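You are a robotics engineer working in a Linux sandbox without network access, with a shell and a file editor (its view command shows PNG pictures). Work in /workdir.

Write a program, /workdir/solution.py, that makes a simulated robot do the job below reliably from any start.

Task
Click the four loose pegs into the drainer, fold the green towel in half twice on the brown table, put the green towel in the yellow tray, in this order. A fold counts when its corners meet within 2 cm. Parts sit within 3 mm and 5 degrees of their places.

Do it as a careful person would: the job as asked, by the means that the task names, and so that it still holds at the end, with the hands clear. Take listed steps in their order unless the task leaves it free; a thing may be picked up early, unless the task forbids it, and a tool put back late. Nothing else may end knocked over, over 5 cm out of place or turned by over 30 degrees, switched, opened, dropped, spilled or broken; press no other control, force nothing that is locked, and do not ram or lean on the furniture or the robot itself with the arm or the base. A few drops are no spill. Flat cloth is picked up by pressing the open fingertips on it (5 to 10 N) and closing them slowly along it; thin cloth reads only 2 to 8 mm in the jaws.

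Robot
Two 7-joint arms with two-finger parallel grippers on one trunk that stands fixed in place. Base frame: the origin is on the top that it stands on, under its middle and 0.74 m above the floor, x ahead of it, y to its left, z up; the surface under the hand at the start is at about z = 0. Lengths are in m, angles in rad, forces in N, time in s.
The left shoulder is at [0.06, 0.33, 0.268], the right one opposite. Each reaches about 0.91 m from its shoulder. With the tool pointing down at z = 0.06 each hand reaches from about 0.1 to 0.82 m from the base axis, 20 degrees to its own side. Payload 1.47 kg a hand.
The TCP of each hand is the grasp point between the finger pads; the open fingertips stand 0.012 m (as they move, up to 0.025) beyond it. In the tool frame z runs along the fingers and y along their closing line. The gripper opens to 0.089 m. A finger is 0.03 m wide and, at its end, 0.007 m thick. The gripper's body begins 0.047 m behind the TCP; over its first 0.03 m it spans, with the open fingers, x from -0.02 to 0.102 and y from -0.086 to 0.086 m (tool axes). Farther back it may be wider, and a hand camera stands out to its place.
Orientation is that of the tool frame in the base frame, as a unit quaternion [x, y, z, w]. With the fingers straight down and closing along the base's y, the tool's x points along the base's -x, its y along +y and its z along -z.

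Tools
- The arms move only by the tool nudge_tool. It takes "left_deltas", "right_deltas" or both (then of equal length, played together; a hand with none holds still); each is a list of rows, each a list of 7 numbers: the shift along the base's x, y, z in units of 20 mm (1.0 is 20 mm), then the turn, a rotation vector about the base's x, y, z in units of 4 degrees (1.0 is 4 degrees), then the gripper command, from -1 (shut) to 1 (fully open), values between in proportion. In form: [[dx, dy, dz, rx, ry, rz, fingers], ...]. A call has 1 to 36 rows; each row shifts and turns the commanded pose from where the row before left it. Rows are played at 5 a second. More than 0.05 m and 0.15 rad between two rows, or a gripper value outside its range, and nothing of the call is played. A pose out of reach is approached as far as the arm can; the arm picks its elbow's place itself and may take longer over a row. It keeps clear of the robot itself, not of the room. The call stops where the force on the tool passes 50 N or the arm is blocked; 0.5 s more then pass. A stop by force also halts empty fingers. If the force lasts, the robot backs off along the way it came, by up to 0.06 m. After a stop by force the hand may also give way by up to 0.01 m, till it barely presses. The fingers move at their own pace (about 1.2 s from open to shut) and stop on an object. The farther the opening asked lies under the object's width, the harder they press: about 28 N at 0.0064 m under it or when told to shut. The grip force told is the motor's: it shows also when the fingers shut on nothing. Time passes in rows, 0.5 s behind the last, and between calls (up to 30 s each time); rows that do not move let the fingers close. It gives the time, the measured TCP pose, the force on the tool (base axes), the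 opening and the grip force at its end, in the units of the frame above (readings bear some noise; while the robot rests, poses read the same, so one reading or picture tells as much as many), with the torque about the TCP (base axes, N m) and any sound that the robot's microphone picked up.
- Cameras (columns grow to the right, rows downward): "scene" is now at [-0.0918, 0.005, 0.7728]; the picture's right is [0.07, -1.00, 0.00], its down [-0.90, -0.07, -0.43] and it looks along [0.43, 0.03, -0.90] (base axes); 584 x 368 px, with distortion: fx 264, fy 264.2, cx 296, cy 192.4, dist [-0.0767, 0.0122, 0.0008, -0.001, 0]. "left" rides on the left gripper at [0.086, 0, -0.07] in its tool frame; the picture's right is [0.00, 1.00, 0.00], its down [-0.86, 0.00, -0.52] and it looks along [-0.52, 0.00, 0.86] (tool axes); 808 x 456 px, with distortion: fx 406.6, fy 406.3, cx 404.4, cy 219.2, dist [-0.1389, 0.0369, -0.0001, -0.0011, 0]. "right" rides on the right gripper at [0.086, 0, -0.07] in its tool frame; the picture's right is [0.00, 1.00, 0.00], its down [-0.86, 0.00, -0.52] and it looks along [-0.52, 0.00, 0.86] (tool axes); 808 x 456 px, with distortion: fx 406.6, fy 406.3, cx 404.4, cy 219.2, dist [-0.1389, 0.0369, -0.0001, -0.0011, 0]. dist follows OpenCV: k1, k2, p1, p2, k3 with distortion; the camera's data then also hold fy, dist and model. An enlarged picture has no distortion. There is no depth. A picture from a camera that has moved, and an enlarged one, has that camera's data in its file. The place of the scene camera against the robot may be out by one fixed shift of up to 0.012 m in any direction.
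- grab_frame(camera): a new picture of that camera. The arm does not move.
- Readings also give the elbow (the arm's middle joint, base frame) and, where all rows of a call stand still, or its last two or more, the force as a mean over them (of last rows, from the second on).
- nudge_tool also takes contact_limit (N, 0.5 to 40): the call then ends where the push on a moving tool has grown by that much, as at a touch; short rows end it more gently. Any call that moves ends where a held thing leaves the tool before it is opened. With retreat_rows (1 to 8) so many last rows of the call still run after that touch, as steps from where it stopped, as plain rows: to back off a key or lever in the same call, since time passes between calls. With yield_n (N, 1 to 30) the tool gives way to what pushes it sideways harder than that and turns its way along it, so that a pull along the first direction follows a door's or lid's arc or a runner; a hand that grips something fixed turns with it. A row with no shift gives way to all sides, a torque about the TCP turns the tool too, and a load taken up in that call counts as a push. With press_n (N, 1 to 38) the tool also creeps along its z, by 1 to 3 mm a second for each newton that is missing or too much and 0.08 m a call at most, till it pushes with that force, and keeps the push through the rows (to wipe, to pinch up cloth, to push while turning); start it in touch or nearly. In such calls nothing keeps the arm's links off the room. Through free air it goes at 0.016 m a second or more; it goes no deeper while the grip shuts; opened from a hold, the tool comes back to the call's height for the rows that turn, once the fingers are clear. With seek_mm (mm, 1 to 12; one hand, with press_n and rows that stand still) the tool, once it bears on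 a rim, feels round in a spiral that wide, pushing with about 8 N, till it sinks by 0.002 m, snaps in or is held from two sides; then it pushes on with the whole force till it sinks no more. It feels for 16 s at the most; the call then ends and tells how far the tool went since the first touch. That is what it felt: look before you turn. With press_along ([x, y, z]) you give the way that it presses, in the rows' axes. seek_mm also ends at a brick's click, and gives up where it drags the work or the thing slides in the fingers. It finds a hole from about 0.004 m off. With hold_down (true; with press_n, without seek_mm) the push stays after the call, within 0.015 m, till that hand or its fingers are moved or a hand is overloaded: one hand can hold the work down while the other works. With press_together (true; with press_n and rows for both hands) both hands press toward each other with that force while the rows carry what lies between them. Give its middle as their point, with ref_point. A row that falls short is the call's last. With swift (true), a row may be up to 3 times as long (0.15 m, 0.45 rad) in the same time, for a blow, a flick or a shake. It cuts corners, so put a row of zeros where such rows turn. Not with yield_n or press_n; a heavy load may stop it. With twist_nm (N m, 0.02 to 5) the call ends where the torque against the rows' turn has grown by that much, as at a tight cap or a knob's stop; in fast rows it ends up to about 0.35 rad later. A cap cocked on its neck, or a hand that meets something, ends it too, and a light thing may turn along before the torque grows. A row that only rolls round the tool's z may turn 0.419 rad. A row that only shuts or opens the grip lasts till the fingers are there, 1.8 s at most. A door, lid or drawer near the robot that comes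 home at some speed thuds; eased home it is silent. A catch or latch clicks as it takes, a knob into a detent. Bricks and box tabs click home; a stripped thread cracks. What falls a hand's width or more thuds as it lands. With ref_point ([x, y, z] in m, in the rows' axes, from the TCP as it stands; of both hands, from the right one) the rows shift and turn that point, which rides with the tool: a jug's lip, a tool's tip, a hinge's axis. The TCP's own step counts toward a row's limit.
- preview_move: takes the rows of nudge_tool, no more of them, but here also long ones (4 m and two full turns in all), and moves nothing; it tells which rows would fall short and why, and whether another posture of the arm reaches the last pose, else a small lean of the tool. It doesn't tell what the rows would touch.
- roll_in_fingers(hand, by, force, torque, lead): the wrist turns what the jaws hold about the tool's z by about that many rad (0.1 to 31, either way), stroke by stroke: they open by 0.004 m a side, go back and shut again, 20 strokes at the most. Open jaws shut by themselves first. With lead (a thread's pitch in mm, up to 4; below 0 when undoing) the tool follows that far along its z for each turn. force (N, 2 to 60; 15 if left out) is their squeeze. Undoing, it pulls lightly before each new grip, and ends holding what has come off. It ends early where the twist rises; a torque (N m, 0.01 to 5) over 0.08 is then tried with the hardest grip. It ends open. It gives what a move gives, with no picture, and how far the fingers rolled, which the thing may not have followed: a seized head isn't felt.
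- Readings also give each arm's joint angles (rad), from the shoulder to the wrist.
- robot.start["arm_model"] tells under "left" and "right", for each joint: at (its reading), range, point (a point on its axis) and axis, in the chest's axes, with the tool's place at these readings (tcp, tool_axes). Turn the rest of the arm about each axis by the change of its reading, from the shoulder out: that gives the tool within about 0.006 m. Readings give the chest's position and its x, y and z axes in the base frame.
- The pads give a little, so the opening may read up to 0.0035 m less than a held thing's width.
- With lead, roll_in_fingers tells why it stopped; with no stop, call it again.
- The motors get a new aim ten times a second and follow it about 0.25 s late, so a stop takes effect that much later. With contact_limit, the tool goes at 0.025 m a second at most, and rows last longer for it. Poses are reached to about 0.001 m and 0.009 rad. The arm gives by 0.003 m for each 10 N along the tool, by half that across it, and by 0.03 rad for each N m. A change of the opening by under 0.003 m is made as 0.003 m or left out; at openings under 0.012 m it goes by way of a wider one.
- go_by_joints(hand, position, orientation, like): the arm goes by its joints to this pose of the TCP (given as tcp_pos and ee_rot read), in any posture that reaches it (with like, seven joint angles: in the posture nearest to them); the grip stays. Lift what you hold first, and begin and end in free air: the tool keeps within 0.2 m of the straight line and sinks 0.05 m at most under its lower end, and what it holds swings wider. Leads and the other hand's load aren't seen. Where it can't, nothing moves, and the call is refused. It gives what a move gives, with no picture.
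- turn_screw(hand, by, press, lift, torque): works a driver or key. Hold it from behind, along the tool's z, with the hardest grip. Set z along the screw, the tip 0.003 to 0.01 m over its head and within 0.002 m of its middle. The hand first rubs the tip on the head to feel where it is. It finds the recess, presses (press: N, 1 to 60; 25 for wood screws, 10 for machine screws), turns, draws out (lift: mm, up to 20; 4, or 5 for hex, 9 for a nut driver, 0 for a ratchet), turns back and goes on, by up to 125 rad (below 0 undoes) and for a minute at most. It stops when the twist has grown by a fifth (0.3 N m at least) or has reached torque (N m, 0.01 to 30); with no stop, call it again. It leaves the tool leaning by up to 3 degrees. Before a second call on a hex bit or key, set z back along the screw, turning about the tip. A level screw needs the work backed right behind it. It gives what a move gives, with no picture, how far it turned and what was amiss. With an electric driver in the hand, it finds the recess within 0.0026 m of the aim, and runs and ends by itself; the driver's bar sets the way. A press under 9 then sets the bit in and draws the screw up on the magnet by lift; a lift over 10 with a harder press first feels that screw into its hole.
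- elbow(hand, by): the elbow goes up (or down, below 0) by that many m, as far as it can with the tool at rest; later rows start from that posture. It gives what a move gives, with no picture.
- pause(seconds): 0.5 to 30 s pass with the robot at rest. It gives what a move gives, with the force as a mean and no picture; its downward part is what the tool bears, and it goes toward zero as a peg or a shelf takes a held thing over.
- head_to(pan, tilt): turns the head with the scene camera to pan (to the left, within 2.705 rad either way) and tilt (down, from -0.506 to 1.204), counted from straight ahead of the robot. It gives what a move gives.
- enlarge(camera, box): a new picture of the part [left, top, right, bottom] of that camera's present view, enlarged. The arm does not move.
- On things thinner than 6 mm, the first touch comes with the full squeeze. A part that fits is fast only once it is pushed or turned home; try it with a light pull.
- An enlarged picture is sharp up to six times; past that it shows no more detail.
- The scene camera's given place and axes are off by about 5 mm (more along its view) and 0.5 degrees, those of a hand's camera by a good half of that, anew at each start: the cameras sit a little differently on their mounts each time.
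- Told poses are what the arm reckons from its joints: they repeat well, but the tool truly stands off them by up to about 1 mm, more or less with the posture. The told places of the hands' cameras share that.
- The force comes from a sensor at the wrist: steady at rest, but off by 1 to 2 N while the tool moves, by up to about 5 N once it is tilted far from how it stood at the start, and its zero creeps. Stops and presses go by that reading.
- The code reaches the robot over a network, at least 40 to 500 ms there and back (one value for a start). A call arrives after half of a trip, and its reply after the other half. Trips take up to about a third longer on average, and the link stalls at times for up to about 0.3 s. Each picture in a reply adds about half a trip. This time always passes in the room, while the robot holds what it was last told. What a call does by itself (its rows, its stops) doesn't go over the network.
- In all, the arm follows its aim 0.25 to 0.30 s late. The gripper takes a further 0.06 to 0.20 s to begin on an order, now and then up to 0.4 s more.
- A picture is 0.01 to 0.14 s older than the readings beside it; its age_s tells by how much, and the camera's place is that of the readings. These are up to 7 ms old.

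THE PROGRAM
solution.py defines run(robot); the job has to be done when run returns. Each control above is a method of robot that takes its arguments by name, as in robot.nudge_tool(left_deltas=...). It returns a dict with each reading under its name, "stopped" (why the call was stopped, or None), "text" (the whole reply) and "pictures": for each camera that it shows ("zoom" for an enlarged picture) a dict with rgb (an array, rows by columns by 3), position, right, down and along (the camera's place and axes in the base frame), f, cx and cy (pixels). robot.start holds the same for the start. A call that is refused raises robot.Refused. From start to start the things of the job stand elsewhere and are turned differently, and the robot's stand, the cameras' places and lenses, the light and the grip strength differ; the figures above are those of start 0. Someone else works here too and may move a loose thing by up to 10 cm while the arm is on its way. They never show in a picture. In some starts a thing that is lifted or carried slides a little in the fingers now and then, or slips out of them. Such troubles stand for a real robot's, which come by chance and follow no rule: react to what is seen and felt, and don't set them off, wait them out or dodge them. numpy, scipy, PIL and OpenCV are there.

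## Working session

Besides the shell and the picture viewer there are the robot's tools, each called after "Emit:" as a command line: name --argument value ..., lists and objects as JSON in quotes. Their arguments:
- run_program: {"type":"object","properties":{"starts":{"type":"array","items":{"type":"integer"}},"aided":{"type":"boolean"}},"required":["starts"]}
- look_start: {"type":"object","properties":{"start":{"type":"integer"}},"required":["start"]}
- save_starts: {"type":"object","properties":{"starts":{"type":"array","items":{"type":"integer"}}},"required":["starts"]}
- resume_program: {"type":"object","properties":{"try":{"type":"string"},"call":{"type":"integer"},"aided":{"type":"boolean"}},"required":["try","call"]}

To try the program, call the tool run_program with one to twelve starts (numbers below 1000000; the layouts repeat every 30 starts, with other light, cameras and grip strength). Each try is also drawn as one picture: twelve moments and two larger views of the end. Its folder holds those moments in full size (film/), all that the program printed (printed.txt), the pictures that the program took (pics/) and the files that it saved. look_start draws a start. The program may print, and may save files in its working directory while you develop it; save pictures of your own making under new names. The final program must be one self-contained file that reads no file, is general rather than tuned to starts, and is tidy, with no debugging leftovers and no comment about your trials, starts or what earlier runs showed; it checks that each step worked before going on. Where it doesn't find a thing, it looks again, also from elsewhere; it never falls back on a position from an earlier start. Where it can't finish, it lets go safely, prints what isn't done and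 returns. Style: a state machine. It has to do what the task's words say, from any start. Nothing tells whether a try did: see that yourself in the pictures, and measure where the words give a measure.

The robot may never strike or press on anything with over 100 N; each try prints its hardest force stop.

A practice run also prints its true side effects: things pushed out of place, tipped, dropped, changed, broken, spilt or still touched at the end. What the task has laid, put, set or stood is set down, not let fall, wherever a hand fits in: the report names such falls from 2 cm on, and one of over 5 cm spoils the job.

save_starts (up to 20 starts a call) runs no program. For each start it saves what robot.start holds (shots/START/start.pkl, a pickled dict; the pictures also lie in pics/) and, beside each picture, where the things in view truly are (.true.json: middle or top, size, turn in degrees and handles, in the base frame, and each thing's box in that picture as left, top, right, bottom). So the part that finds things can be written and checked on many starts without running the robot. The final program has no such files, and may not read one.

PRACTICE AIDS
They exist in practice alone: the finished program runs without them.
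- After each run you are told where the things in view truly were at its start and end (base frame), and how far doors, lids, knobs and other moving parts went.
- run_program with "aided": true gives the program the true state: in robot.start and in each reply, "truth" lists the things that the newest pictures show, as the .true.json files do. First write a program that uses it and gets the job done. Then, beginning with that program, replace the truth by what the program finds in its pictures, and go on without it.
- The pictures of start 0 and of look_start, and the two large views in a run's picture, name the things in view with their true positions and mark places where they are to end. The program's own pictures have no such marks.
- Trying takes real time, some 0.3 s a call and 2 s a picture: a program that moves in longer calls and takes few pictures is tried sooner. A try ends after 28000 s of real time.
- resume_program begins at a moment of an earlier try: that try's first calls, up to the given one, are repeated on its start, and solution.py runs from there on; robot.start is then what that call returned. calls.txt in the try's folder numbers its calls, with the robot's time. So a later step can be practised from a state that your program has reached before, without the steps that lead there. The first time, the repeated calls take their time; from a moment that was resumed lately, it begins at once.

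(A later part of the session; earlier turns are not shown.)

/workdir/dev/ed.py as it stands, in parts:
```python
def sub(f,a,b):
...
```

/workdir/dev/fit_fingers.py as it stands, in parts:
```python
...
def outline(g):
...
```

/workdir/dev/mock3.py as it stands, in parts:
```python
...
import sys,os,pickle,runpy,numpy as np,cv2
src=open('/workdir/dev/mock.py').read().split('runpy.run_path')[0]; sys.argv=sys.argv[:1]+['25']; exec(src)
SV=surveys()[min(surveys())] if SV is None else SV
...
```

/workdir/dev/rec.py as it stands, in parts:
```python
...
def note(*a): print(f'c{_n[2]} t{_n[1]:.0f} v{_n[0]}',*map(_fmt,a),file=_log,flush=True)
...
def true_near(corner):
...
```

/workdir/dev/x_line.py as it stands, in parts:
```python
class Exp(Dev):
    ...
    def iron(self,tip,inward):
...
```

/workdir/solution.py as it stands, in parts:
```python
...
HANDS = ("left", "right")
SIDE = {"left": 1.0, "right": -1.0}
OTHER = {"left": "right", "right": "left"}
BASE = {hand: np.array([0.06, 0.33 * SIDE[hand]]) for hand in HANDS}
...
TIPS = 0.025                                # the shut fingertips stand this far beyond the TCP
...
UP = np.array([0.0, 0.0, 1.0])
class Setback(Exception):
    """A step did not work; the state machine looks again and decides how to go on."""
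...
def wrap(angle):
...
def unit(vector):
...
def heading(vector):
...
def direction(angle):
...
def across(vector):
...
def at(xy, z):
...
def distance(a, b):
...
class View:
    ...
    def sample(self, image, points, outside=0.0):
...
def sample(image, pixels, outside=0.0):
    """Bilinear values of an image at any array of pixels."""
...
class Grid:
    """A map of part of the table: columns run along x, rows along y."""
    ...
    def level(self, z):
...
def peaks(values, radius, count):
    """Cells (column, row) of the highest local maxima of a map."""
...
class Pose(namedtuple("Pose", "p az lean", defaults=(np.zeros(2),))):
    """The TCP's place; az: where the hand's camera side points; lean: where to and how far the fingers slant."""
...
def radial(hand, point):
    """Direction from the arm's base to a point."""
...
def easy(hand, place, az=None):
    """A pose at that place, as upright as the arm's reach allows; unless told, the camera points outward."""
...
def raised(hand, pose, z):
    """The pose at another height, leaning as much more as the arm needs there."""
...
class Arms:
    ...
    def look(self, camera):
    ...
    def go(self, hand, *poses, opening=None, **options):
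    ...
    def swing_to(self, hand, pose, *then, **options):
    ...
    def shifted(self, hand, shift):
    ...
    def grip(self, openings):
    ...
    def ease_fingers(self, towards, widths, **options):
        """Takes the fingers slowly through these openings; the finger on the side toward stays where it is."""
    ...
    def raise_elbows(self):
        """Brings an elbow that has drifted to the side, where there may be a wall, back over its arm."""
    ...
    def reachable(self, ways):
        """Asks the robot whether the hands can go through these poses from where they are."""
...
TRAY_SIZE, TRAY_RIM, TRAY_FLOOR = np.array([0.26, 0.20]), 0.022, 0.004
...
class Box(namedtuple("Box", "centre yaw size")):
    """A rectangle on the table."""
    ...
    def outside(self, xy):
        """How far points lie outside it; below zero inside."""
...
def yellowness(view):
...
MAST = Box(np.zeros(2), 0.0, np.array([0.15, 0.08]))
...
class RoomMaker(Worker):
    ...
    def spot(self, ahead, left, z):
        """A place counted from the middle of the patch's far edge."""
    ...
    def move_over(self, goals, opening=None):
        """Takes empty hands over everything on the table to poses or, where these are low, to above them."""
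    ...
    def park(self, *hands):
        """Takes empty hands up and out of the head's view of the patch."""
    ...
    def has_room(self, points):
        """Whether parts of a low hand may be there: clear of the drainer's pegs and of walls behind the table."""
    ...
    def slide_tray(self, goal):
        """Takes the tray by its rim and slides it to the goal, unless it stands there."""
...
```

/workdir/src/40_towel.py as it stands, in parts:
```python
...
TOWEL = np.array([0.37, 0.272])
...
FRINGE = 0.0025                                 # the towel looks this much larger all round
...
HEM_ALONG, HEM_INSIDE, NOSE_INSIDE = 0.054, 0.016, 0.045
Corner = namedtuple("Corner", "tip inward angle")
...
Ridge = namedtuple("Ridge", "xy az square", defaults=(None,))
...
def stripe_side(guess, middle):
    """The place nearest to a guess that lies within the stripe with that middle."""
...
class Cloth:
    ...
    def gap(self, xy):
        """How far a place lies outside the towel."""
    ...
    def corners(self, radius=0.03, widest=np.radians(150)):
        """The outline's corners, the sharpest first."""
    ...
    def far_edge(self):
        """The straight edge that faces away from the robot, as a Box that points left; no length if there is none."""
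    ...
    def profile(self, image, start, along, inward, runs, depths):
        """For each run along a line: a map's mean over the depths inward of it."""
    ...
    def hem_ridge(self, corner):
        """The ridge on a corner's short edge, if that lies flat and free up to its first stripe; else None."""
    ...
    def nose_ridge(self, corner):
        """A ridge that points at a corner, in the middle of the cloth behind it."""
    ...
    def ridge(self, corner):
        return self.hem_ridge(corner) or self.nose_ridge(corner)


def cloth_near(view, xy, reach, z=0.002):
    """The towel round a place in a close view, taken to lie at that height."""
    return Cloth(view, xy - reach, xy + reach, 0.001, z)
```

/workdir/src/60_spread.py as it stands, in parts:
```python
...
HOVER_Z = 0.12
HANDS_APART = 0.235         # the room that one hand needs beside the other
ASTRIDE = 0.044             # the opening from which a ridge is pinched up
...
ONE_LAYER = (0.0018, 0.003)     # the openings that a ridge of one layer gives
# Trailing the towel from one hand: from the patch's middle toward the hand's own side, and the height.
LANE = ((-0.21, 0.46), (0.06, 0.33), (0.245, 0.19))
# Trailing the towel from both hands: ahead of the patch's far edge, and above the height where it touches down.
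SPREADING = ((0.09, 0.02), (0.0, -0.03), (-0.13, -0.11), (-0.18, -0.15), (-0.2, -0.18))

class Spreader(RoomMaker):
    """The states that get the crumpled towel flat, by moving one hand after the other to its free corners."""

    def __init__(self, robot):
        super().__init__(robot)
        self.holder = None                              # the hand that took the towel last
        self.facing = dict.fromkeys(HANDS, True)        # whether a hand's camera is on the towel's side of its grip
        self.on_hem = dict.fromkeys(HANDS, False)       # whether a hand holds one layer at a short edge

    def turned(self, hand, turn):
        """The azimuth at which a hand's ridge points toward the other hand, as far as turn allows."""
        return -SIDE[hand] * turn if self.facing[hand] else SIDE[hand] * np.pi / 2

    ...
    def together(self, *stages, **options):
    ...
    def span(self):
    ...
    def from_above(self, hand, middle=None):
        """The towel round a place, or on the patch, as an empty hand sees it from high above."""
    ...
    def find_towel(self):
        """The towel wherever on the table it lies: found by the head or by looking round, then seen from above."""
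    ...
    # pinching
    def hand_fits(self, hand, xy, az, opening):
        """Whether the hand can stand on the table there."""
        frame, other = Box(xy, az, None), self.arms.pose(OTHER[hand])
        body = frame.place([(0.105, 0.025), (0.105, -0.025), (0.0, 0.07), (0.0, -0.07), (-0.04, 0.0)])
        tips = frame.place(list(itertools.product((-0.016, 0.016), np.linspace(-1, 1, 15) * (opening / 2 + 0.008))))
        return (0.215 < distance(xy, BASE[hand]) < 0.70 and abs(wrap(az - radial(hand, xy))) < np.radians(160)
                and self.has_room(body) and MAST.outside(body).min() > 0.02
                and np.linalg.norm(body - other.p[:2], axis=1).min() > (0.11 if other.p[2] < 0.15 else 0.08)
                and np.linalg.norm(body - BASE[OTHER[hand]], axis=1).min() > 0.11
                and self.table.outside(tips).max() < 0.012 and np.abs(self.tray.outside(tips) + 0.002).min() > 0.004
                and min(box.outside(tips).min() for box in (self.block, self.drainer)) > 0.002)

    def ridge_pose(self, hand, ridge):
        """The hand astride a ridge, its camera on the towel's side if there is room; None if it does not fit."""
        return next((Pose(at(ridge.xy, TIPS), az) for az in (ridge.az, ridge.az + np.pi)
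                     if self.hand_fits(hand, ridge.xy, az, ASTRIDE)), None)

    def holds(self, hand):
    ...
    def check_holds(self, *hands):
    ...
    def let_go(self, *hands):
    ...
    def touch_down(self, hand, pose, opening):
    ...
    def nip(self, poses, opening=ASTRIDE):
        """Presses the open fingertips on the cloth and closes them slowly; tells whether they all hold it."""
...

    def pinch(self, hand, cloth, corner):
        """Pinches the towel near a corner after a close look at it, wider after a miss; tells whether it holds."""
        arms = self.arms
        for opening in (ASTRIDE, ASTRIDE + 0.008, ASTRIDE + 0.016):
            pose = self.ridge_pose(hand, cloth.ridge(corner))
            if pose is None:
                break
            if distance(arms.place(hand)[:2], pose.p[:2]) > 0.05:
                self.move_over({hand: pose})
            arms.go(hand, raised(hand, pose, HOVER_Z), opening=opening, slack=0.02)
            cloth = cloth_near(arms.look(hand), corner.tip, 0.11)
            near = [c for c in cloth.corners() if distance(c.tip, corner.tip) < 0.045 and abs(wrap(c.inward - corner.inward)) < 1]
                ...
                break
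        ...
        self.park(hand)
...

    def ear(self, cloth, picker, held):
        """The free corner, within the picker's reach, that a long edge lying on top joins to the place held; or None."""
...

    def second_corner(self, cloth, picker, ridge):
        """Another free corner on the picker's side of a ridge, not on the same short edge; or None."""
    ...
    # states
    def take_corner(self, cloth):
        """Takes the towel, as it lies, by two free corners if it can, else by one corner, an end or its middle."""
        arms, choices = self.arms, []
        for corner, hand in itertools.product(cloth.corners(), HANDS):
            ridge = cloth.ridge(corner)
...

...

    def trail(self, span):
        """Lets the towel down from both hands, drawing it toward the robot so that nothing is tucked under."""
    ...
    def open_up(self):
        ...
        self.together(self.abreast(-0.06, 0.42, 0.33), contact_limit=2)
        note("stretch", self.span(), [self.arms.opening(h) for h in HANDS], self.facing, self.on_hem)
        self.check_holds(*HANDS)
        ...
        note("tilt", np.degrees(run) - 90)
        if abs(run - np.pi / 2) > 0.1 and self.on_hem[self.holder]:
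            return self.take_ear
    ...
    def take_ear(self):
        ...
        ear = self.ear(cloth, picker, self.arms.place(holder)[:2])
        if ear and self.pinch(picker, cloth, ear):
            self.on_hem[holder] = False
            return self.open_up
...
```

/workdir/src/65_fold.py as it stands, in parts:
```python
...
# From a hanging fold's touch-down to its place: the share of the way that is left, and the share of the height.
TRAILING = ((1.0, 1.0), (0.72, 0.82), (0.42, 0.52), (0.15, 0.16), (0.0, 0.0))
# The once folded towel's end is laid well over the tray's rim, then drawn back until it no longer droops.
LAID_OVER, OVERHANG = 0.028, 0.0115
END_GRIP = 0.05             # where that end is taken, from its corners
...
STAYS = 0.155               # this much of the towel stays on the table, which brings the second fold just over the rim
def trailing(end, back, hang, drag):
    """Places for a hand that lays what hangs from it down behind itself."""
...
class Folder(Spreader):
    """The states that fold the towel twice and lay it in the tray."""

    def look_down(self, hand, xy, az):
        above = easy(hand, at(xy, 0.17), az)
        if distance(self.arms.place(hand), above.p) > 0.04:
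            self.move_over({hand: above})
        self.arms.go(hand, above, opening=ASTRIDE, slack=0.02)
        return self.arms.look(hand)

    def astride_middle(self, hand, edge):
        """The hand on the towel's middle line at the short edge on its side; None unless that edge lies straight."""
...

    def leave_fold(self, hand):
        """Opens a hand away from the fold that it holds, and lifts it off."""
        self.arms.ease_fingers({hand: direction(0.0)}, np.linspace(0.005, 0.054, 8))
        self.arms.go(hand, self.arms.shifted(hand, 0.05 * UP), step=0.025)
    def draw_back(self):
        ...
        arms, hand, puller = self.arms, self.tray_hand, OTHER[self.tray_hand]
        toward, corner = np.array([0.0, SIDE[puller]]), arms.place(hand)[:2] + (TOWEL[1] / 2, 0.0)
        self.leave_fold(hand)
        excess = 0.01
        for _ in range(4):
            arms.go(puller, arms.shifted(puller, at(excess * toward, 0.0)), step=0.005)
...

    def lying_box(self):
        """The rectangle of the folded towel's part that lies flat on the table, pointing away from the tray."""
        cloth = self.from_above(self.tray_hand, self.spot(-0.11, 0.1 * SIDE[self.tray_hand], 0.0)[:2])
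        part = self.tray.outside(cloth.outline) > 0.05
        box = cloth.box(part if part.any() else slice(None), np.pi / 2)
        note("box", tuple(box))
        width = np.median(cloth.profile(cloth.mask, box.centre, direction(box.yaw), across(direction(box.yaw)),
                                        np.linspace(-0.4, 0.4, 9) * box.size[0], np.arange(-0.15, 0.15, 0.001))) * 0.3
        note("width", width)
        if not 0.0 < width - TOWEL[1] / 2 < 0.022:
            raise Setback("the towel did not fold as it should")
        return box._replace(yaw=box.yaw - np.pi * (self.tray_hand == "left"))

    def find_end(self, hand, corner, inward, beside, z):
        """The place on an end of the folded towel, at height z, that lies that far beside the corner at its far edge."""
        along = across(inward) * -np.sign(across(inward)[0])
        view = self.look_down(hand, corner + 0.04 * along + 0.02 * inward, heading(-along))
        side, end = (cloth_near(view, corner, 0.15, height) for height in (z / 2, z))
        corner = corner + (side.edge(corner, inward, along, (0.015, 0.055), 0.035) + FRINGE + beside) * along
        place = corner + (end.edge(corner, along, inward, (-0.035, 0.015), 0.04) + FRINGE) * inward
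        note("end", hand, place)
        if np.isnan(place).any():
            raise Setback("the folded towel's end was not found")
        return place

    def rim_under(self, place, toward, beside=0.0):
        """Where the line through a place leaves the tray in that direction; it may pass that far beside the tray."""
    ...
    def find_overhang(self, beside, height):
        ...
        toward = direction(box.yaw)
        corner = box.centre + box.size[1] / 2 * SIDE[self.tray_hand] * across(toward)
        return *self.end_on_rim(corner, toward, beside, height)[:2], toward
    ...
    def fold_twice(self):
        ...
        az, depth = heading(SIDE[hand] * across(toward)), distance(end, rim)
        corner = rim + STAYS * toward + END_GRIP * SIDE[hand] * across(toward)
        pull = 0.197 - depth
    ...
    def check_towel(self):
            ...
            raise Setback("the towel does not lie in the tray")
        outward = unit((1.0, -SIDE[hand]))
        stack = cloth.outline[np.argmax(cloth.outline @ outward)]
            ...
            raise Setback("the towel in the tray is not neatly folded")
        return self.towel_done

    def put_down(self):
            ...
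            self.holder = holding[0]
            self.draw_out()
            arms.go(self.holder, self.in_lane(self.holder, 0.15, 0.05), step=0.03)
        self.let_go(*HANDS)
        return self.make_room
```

```bash
cd /workdir && cat > /tmp/e1.py <<'EOF'
import sys; sys.path.insert(0,'/workdir/dev')
from ed import *
F='src/60_spread.py'
between(F,'# Trailing the towel from one hand:','# Trailing the towel from both hands','''CORNER_GAP = 0.008          # a corner that ends farther than this from where it should is turned over
IRON_INSIDE, IRON_STROKE = 0.058, 0.07
# Trailing the towel from one hand: ahead of the patch's far edge, from its middle toward the hand's own side, height.
LANE = ((-0.03, -0.23, 0.435), (-0.12, -0.09, 0.39), (-0.15, 0.245, 0.19))
LANE_DOWN = (-0.15, 0.15, 0.05)
''')
between(F,'class Spreader(RoomMaker):','    def turned(','''def footprint(xy, az):
    """The middles and radii of discs that cover a hand as seen from above."""
    return Box(xy, az, None).place([(0.0, 0.0), (0.0, 0.035), (0.0, -0.035), (0.08, 0.0)]), np.array([0.05, 0.035, 0.035, 0.03])


class Spreader(RoomMaker):
    """The states that get the crumpled towel flat, by moving one hand after the other to its free corners."""

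    def __init__(self, robot):
        super().__init__(robot)
        self.holder = None                              # the hand that took the towel last
        self.by_long_edge = False                       # whether the hands hold the two ends of a long edge
        self.facing = dict.fromkeys(HANDS, True)        # whether a hand's camera is on the towel's side of its grip
        self.missing = dict.fromkeys(HANDS, np.inf)     # how much of the corner by a hand's grip is turned over

    def on_hem(self, hand):
        """Whether the hand took a single layer at a short edge."""
        return np.isfinite(self.missing[hand])

''')
between(F,'    def hand_fits(','    def ridge_pose(','''    def hand_fits(self, hand, xy, az, opening):
        """Whether the hand can stand on the table there."""
        frame, other = Box(xy, az, None), self.arms.pose(OTHER[hand])
        body = frame.place([(0.105, 0.025), (0.105, -0.025), (0.0, 0.07), (0.0, -0.07), (-0.04, 0.0)])
        tips = frame.place(list(itertools.product((-0.016, 0.016), np.linspace(-1, 1, 15) * (opening / 2 + 0.008))))
        (own, radii), (others, _) = footprint(xy, az), footprint(other.p[:2], other.az)
        between = np.linalg.norm(own[:, None] - others, axis=-1) - radii[:, None] - radii
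        return (0.215 < distance(xy, BASE[hand]) < 0.70 and abs(wrap(az - radial(hand, xy))) < np.radians(160)
                and self.has_room(body) and MAST.outside(body).min() > 0.02
                and between.min() > (0.03 if other.p[2] < 0.15 else 0.012)
                and np.linalg.norm(body - BASE[OTHER[hand]], axis=1).min() > 0.11
                and self.table.outside(tips).max() < 0.012 and np.abs(self.tray.outside(tips) + 0.002).min() > 0.004
                and min(box.outside(tips).min() for box in (self.block, self.drainer)) > 0.002)

''')
between(F,'    def pinch(self','    def ear(self','''    def iron(self, hand, square):
        """Pins the cloth behind a turned corner and strokes the other finger out over it; tells whether it could."""
        arms, inward = self.arms, direction(square.inward)
        xy = square.tip + IRON_INSIDE * inward
        for az in sorted(square.inward + np.array([-0.5, 0.5]) * np.pi, key=lambda az: abs(wrap(az - arms.pose(hand).az))):
            if self.hand_fits(hand, xy - IRON_STROKE / 2 * inward, az, IRON_STROKE):
                pose = Pose(at(xy, TIPS), az, -np.radians(3) * inward)
                arms.go(hand, raised(hand, pose, arms.place(hand)[2]), opening=0.0, slack=0.02)
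                arms.grip({hand: 0.0})
                self.touch_down(hand, pose, 0.0)
                arms.ease_fingers({hand: inward}, np.linspace(0.0, IRON_STROKE, 20), press_n=7, press_along=[0, 0, -1])
                arms.go(hand, arms.shifted(hand, 0.02 * UP), step=0.01, slack=0.02)
                arms.go(hand, raised(hand, pose, HOVER_Z), step=0.03, slack=0.02)
                note("ironed", hand)
                return True
        return False

    def close_look(self, hand, cloth, corner, opening):
        """Hovers over a corner's ridge; gives the towel and that corner as seen from there, None if it isn't."""
        arms, pose = self.arms, self.ridge_pose(hand, cloth.ridge(corner))
        if pose is None:
            return cloth, None
        if distance(arms.place(hand)[:2], pose.p[:2]) > 0.06:
            self.move_over({hand: pose})
        arms.go(hand, raised(hand, pose, HOVER_Z), opening=opening, slack=0.02)
        cloth = cloth_near(arms.look(hand), corner.tip, 0.11)
        near = [c for c in cloth.corners() if distance(c.tip, corner.tip) < 0.045 and abs(wrap(c.inward - corner.inward)) < 1]
        corner = min(near, key=lambda c: distance(c.tip, corner.tip) + 0.01 * c.angle, default=None)
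        note("corner", hand, corner and tuple(corner), corner and cloth.ridge(corner)[:2], corner and cloth.missing(cloth.ridge(corner)), true_near(corner))
        return cloth, corner

    def pinch(self, hand, cloth, corner, hem_only=False):
        """Pinches the towel near a corner after a close look at it, wider after a miss; tells whether it holds."""
        arms = self.arms
        for opening in (ASTRIDE, ASTRIDE + 0.008, ASTRIDE + 0.016):
            cloth, corner = self.close_look(hand, cloth, corner, opening)
            ridge = corner and cloth.ridge(corner)
            if opening == ASTRIDE and ridge and CORNER_GAP < cloth.missing(ridge) < np.inf and self.iron(hand, ridge.square):
                cloth, corner = self.close_look(hand, cloth, corner, opening)
                ridge = corner and cloth.ridge(corner)
            pose = ridge and (ridge.square or not hem_only) and self.ridge_pose(hand, ridge)
            if not (pose and arms.reachable({hand: [raised(hand, pose, 0.08), pose]})):
                break
            if self.nip({hand: pose}, opening):
                self.holder, self.facing[hand], self.by_long_edge = hand, pose.az == ridge.az, False
                self.missing[hand] = cloth.missing(ridge) if arms.opening(hand) < ONE_LAYER[1] else np.inf
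                return True
            self.let_go(hand)
        self.park(hand)
        return False

''')
between(F,'    def take_corner(','    def trail(','''    def take_corner(self, cloth, single=False, away_from=None):
        """Takes the towel, as it lies, by two free corners if it can, else by one corner, an end or its middle."""
        arms, choices = self.arms, []
        for corner, hand in itertools.product(cloth.corners(), HANDS):
            ridge = cloth.ridge(corner)
            if self.ridge_pose(hand, ridge):
                ear = second = None
                if ridge.square and not single:
                    ear = self.ear(cloth, OTHER[hand], ridge.xy)
                    second = ear or self.second_corner(cloth, OTHER[hand], ridge)
                merit = (3 + 8 * (corner.tip[0] - self.far) + bool(ear) + 1.5 * bool(second) if ridge.square
                         else 4 * distance(corner.tip, cloth.outline.mean(0)))
                if away_from is not None:
                    merit += 12 * distance(corner.tip, away_from)
                choices.append((merit - 0.15 * corner.angle + 3 * SIDE[hand] * self.mid - 0.3 * distance(corner.tip, BASE[hand]),
                                hand, corner, second, bool(ear)))
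        for _, hand, corner, second, long_edge in sorted(choices, key=lambda choice: -choice[0])[:4]:
            if not self.pinch(hand, cloth, corner):
                continue
            if not (second and self.on_hem(hand)):
                return self.take_tail
            aside = HANDS_APART - SIDE[hand] * (arms.place(hand)[1] - second.tip[1])
            note("second", second.tip, long_edge, aside)
            if aside > 0:
                arms.go(hand, arms.shifted(hand, aside * np.array([-0.4, SIDE[hand], 0.0])), step=0.02, slack=0.02)
            if not self.pinch(OTHER[hand], cloth, second, hem_only=True):
                return self.take_tail
            self.by_long_edge = long_edge
            return self.open_up
        return self.take_middle(cloth)

    def take_middle(self, cloth):
        depth = cv2.distanceTransform(cloth.mask, cv2.DIST_L2, 3)
        for xy, hand in itertools.product(cloth.grid.place(peaks(depth, 10, 6)), HANDS):
            pose = self.ridge_pose(hand, Ridge(xy, radial(hand, xy)))
            if pose:
                self.move_over({hand: pose})
                if self.nip({hand: pose}, ASTRIDE + 0.016):
                    self.holder, self.facing[hand], self.missing[hand] = hand, True, np.inf
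                    return self.take_tail
                self.let_go(hand)
                self.park(hand)
        raise Setback("the towel could not be pinched")

    def in_lane(self, hand, ahead, along, z, turn=np.pi / 4):
        """A pose over the lane that crosses the patch toward the hand's own side; lower where it has to end early."""
        early = max(along + SIDE[hand] * self.mid - 0.485, 0.0)
        place = self.spot(ahead, (along - early) * SIDE[hand], max(z - early, min(z, 0.1)))
        place[1] = np.clip(place[1], BASE[hand][1] - 0.64, BASE[hand][1] + 0.64)
        return easy(hand, place, self.turned(hand, turn))

    def draw_out(self, end):
        """Lifts the towel by the one hand that holds it, and trails it on to the table along that hand's lane."""
        arms, hand = self.arms, self.holder
        self.park(OTHER[hand])
        start, lane = arms.pose(hand), [self.in_lane(hand, *point) for point in LANE[:-1]]
        arms.go(hand, easy(hand, at(start.p + (lane[0].p - start.p) / 3, max(start.p[2], 0.38)), start.az), step=0.025)
        self.check_holds(hand)
        arms.raise_elbows()
        arms.swing_to(hand, lane[0], step=0.03, slack=0.03)
        arms.raise_elbows()
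        arms.go(hand, lane[1], self.in_lane(hand, *end, turn=0.0), step=0.03)

    def take_tail(self):
        """The hanging towel ends in one of its corners: trails that on to the table and pinches it."""
        arms, holder, picker = self.arms, self.holder, OTHER[self.holder]
        self.draw_out(LANE[-1])
        self.check_holds(holder)
        cloth = self.from_above(picker)
        ends = sorted((SIDE[holder] * corner.tip[1] + 0.02 * corner.angle - 0.05 * bool(cloth.hem_ridge(corner)), k, corner)
                      for k, corner in enumerate(cloth.corners()))
        if any(self.pinch(picker, cloth, corner) for rank, _, corner in ends[:3] if rank < ends[0][0] + 0.07):
            return self.open_up
        note("no tail")
        arms.go(holder, self.in_lane(holder, *LANE_DOWN, turn=0.0), step=0.03)
        self.let_go(holder)
        self.left_at = arms.place(holder)[:2]
        return self.size_up

''')
sub(F,'''        self.facing = dict.fromkeys(HANDS, True) ''','''        self.left_at = None                             # where a hand let go of the towel without getting its tail
        self.facing = dict.fromkeys(HANDS, True) ''')
sub(F,'def take_corner(self, cloth, single=False, away_from=None):','def take_corner(self, cloth, single=False):')
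sub(F,'''        arms, choices = self.arms, []
        for corner, hand''','''        arms, choices, left_at, self.left_at = self.arms, [], self.left_at, None
        for corner, hand''')
sub(F,'''                if away_from is not None:
                    merit += 12 * distance(corner.tip, away_from)''','''                if left_at is not None:
                    merit += 12 * distance(corner.tip, left_at)''')
sub(F,'self.facing, self.on_hem)','self.facing, self.missing)')
sub(F,'> 0.1 and self.on_hem[self.holder]:','> 0.1 and self.on_hem(self.holder) and not self.by_long_edge:')
sub(F,'''        if ear and self.pinch(picker, cloth, ear):
            self.on_hem[holder] = False''','''        if ear and self.pinch(picker, cloth, ear, hem_only=True):
            self.by_long_edge = True''')
sub('src/40_towel.py','''        return self.hem_ridge(corner) or self.nose_ridge(corner)
''','''        return self.hem_ridge(corner) or self.nose_ridge(corner)

    def missing(self, ridge):
        """How far short the corner by a ridge ends; infinite unless the ridge is on a short edge."""
        return self.gap(ridge.square.tip) if ridge.square else np.inf
''')
F='src/65_fold.py'
sub(F,'TRAILING = ((1.0, 1.0), (0.72, 0.82), (0.42, 0.52), (0.15, 0.16), (0.0, 0.0))','TRAILING = ((1.0, 1.0), (0.7, 0.87), (0.42, 0.55), (0.15, 0.16), (0.0, 0.0))')
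sub(F,'LAID_OVER, OVERHANG = 0.028, 0.0115','LAID_OVER, OVERHANG = 0.036, 0.0115')
sub(F,'''    """The states that fold the towel twice and lay it in the tray."""
''','''    """The states that fold the towel twice and lay it in the tray."""

    def __init__(self, robot):
        super().__init__(robot)
        self.tolerance = CORNER_GAP     # how much of a corner may be missing; it grows if one will not lie flat

    def corners_whole(self):
        return max(self.missing.values()) < self.tolerance
''')
between(F,'    def astride_middle(','    def leave_fold(','''    def far_corner(self, hand, edge):
        """A close view of the short edge on the hand's side, and its far corner as it would lie if flat, or None."""
        inward, along = -SIDE[hand] * direction(edge.yaw), across(direction(edge.yaw))
        tip = edge.centre - edge.size[0] / 2 * inward
        cloth = cloth_near(self.look_down(hand, tip + 0.11 * along, heading(inward)), tip + 0.11 * along, 0.2)
        for run, depth in ((inward, along), (along, inward)):
            tip = tip + (cloth.edge(tip, run, depth, (0.03, 0.08)) + FRINGE) * depth
        note("far corner", hand, tip, np.isfinite(tip).all() and (cloth.gap(tip), true_near(Corner(tip, 0, 0))))
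        return cloth, Corner(tip, heading(inward + along), np.pi / 2) if np.isfinite(tip).all() else None

    def astride_middle(self, hand, edge):
        """The hand on the towel's middle line at the short edge on its side; None unless that edge lies straight."""
        inward, along = -SIDE[hand] * direction(edge.yaw), across(direction(edge.yaw))
        cloth, corner = self.far_corner(hand, edge)
        if corner and cloth.gap(corner.tip) > CORNER_GAP and self.iron(hand, corner):
            cloth, corner = self.far_corner(hand, edge)
        if corner is None:
            return None
        self.missing[hand] = max(self.missing[hand], cloth.gap(corner.tip))
        middle, runs = TOWEL[1] / 2, np.arange(0.05, 0.3, 0.002)
        inside = cloth.edge(corner.tip, along, inward, (middle - 0.02, middle + 0.02), 0.035)
        stripe = cloth.stripe(corner.tip + 0.01 * inward, along, inward, middle - 0.025, middle + 0.02)
        depth = runs[np.argmin(cloth.profile(cloth.mask, corner.tip, along, inward, runs, (0.03, 0.045, 0.06)) > 0.5)]
        note("end", hand, corner.tip, "stripe", stripe, "depth", depth, "inside", inside)
        if not (abs(stripe - middle) < 0.011 and depth > 0.212 and np.isfinite(inside)):
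            return None
        xy = corner.tip + stripe_side(middle, stripe) * along + (inside + HEM_INSIDE) * inward
        return Pose(at(xy, TIPS), heading(inward)) if self.hand_fits(hand, xy, heading(inward), ASTRIDE) else None

    def size_up(self):
        """Looks at how the towel lies. If it is flat, both hands take its middle line; else it is spread further."""
        cloth = self.find_towel()
        patch = Grid(self.spot(-0.2, -0.19, 0.0)[:2], self.spot(0.0, 0.19, 0.0)[:2], 0.005)
        if cloth.view.sample(yellowness(cloth.view), patch.level(TRAY_RIM)).mean() > 0.03:
            raise Setback("the tray stands on the towel's patch")
        edge = cloth.far_edge()
        note("edge", tuple(edge), cloth.area, self.missing)
        flat = abs(edge.size[0] - TOWEL[0]) < 0.025 and edge.size[1] > 0.25 and cloth.area > 0.068
        if not (flat and self.corners_whole()):
            return self.take_corner(cloth)
        self.slide_tray(self.tray_aside)
        poses = {hand: self.astride_middle(hand, edge) for hand in HANDS}
        if all(poses.values()) and self.corners_whole():
            if self.nip(poses):
                return self.fold_once
            self.let_go(*HANDS)
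            return self.size_up
        self.park(*HANDS)
        if self.corners_whole():
            return self.take_corner(cloth)
        self.tolerance += 0.002
        return self.take_corner(cloth, single=True)

    def fold_once(self):
        """Lifts the towel by its middle line and trails it down double, one end on the tray's rim."""
        arms, side = self.arms, SIDE[self.tray_hand]
        half = np.array([0.0, self.span() / 2 + 0.0015, 0.0])
        self.together({hand: easy(hand, at(arms.place(hand), 0.18), arms.pose(hand).az) for hand in HANDS}, step=0.015)
        arms.look("left")
        end = self.tray.centre + (0.055, -side * (TRAY_SIZE[0] / 2 - LAID_OVER + HEM_INSIDE + half[1]))
        way = [{hand: easy(hand, place + SIDE[hand] * half + (hand == self.tray_hand) * 0.026 * UP, -SIDE[hand] * np.pi / 2)
                for hand in HANDS} for place in trailing(end, direction(np.pi), TOWEL[1] / 2 + 0.013, 0.065)]
        way = [{hand: pose._replace(p=pose.p - at(TIPS * pose.lean, 0.0)) for hand, pose in stage.items()} for stage in way]
        self.together(way[0], step=0.02)
        self.check_holds(*HANDS)
        self.together(*way[1:], step=0.012)
        self.check_holds(*HANDS)
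        return self.draw_back

''')
sub(F,'self.arms.ease_fingers({hand: direction(0.0)}','self.arms.ease_fingers({hand: direction(np.pi)}')
sub(F,'arms.place(hand)[:2] + (TOWEL[1] / 2, 0.0)','arms.place(hand)[:2] - (TOWEL[1] / 2 - 0.013, 0.0)')
sub(F,'        excess = 0.01\n','        excess = 0.012\n')
between(F,'    def lying_box(','    def rim_under(','''    def lying_box(self):
        """The rectangle of the folded towel's part that lies flat on the table, pointing away from the tray."""
        cloth = self.from_above(self.tray_hand, self.spot(-0.11, 0.1 * SIDE[self.tray_hand], 0.0)[:2])
        part = self.tray.outside(cloth.outline) > 0.05
        box = cloth.box(part if part.any() else slice(None), np.pi / 2)
        width = np.median(cloth.profile(cloth.mask, box.centre, direction(box.yaw), across(direction(box.yaw)),
                                        np.linspace(-0.4, 0.4, 9) * box.size[0], np.arange(-0.15, 0.15, 0.001))) * 0.3
        note("box", tuple(box), "width", width)
        if not 0.0 < width - TOWEL[1] / 2 < 0.015:
            raise Setback("the towel did not fold as it should")
        return box._replace(yaw=box.yaw - np.pi * (self.tray_hand == "left"))

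    def find_end(self, hand, corner, inward, beside, z):
        """The place on an end of the folded towel, at height z, that lies that far beside the corner at its near edge."""
        along = across(inward) * np.sign(across(inward)[0])
        view = self.look_down(hand, corner + 0.025 * along + 0.02 * inward, heading(along))
        side, end = (cloth_near(view, corner, 0.15, height) for height in (z / 2, z))
        corner = corner + (side.edge(corner, inward, along, (0.015, 0.055), 0.035) + FRINGE + beside) * along
        place = corner + (end.edge(corner, along, inward, (-0.035, 0.015), 0.04) + FRINGE) * inward
        note("end", hand, place)
        if np.isnan(place).any():
            raise Setback("the folded towel's end was not found")
        return place

''')
sub(F,'corner = box.centre + box.size[1] / 2 * SIDE[self.tray_hand] * across(toward)','corner = box.centre - box.size[1] / 2 * SIDE[self.tray_hand] * across(toward)')
sub(F,'corner = rim + STAYS * toward + END_GRIP * SIDE[hand] * across(toward)','corner = rim + STAYS * toward - END_GRIP * SIDE[hand] * across(toward)')
between(F,'        outward = unit((1.0, -SIDE[hand]))','        return self.towel_done','''        if (np.abs(box.size - 2 * FRINGE - TOWEL / 2) > (0.01, 0.011)).any():
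            raise Setback("the towel in the tray is not neatly folded")
''')
sub(F,'''            self.draw_out()
            arms.go(self.holder, self.in_lane(self.holder, 0.15, 0.05), step=0.03)
        self.let_go(*HANDS)
''','''            self.draw_out(LANE_DOWN)
        self.let_go(*HANDS)
        self.missing = dict.fromkeys(HANDS, np.inf)
''')
EOF
python /tmp/e1.py && python dev/build.py dev/rec.py dev/x_cloth.py && echo "DEAF=0.3; TIME_LIMIT=760" >> solution.py && python dev/mock3.py 2>&1 | cut -c1-220 | tail -70
```

```text
take_tail open_up
open_up take_ear
take_ear size_up
put_down make_room
take_middle take_tail
give_up None
seat_peg press_peg
press_peg the peg does not stand in its socket
clear_peg_hand survey
put_peg_back None
next_peg fetch_peg
,0.,0.]
c57 t0 v9 edge ([0.4385,0.0042] 1.601 [0.3771,0.3767]) 0.105 {left:0 right:0}
c60 t0 v10 tray now [0.,-0.005] -0.002593
c63 t0 v11 far corner left [0.4304,0.1889] (0 )
c63 t0 v11 end left [0.4304,0.1889] stripe 0.141 depth 0.276 inside -0.00246
c67 t0 v12 far corner right [0.4416,-0.1808] (0 )
c67 t0 v12 end right [0.4416,-0.1808] stripe 0.141 depth 0.276 inside -0.002406
c78 t0 v12 nipped (left right) (0.012 0.012 0.007 0.007 0.007 0.007) w (0.002 0.002) ([0.2949,0.1713,0.016] [0.3052,-0.1713,0.016])
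c79 t0 v12 elbow right 0.09382 [0.025,-0.2409,0.5501] [0.025,-0.2409,0.5501] [0.,0.,0.]
c85 t0 v13 elbow right 0.09382 [0.025,-0.2409,0.5501] [0.025,-0.2409,0.5501] [0.,0.,0.]
c103 t0 v13 elbow right 0.09368 [0.025,-0.2409,0.5501] [0.025,-0.2409,0.5501] [0.,0.,0.]
c107 t0 v14 end left [0.3565,0.24]
c107 t0 v14 overhang 0.01
c112 t0 v14 elbow right 0.09425 [0.025,-0.2409,0.5501] [0.025,-0.2409,0.5501] [0.,0.,0.]
c116 t0 v14 elbow right 0.08292 [0.025,-0.2409,0.5501] [0.025,-0.2409,0.5501] [0.,0.,0.]
c119 t0 v15 box ([0.37,0.0248] 1.571 [0.3105,0.141]) width 0.1423
c122 t0 v16 end left [0.357,0.2398]
c122 t0 v16 overhang 0.0095
c127 t0 v17 end held 0.002
c132 t0 v19 end right [nan,nan]
c135 t0 v19 elbow right 0.08292 [0.025,-0.2409,0.5501] [0.025,-0.2409,0.5501] [0.,0.,0.]
c138 t0 v20 box ([0.3347,0.1223] 1.571 [0.1155,0.1425]) width 0.144
c141 t0 v21 end left [0.342,0.2438]
c141 t0 v21 overhang 0.0135
c146 t0 v22 end held 0.002
c153 t0 v24 elbow right 0.08292 [0.025,-0.2409,0.5501] [0.025,-0.2409,0.5501] [0.,0.,0.]
c157 t0 v25 packet ([0.345,0.36] 1.571 [0.182,0.138]) 0.02517 -0.02877
c162 t0 v27 edge ([0.4213,0.0557] 1.965 [0.3816,0.1755]) 0.1041 {left:0 right:0}
c162 t0 v27 ear right [0.2567,-0.228] 0.3808 0.6338 0.4497 
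c162 t0 v27 ear left [0.3422,0.2295] 0.3808 0.6338 0.4562 
c162 t0 v27 ear left [0.0947,0.108] 0.3437 0.9976 0.009279 
c162 t0 v27 ear right [0.2567,-0.228] 0.3437 0.9976 0.003021 
c166 t0 v28 corner right ([0.2577,-0.229] 1.245 1.642) ([0.3005,-0.1902] 2.027) 0 
c176 t0 v28 nipped (right) (0.012 0.007 0.007) w (0.002) ([0.3005,-0.1902,0.016])
c176 t0 v28 second [0.0947,0.108] True -0.06319
c179 t0 v29 corner left ([0.0947,0.109] -0.3387 1.723) ([0.1515,0.1189] -1.129) 0 
c185 t0 v29 nipped (left) (0.012 0.007 0.007) w (0.002) ([0.1515,0.1189,0.016])
c186 t0 v29 elbow right 0.09462 [0.025,-0.2409,0.5501] [0.025,-0.2409,0.5501] [0.,0.,0.]
c191 t0 v29 elbow right 0.08292 [0.025,-0.2409,0.5501] [0.025,-0.2409,0.5501] [0.,0.,0.]
c193 t0 v29 elbow right 0.08292 [0.025,-0.2409,0.5501] [0.025,-0.2409,0.5501] [0.,0.,0.]
c200 t0 v31 corner right ([0.2575,-0.2285] 1.238 1.66) ([0.3009,-0.19] 2.032) 0.0008716 
c210 t0 v31 nipped (right) (0.012 0.007 0.007) w (0.002) ([0.3009,-0.19,0.016])
c211 t0 v31 elbow right 0.09462 [0.025,-0.2409,0.5501] [0.025,-0.2409,0.5501] [0.,0.,0.]
c214 t0 v31 elbow right 0.09377 [0.025,-0.2409,0.5501] [0.025,-0.2409,0.5501] [0.,0.,0.]
c216 t0 v31 stretch 0.42 (0.002 0.002) {left:True right:True} {left:0 right:0.0008716}
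c217 t0 v31 elbow right 0.09573 [0.025,-0.2409,0.5501] [0.025,-0.2409,0.5501] [0.,0.,0.]
c220 t0 v31 elbow right 0.09524 [0.025,-0.2409,0.5501] [0.025,-0.2409,0.5501] [0.,0.,0.]
c224 t0 v32 tilt 25.67
c226 t0 v32 elbow right 0.09249 [0.025,-0.2409,0.5501] [0.025,-0.2409,0.5501] [0.,0.,0.]
c230 t0 v33 ear right [0.2575,-0.2275] 0.402 0.8266 0.3076 
c234 t0 v33 elbow right 0.09324 [0.025,-0.2409,0.5501] [0.025,-0.2409,0.5501] [0.,0.,0.]
c250 t0 v35 nipped (left) (0.012 0.007 0.007) w (0.002) ([0.3017,-0.003,0.016])
c255 t0 v35 elbow right 0.08292 [0.025,-0.2409,0.5501] [0.025,-0.2409,0.5501] [0.,0.,0.]
c259 t0 v36 tray now [-0.0099,-0.0011] 0
c262 t0 v36 first [0.,0.,0.] 
c263 t0 v36 press 17 [0.,0.,0.] 
c264 t0 v36 press 23 [0.,0.,0.] 
c270 t0 v37 standing [0.1948,-0.3052] 0
```

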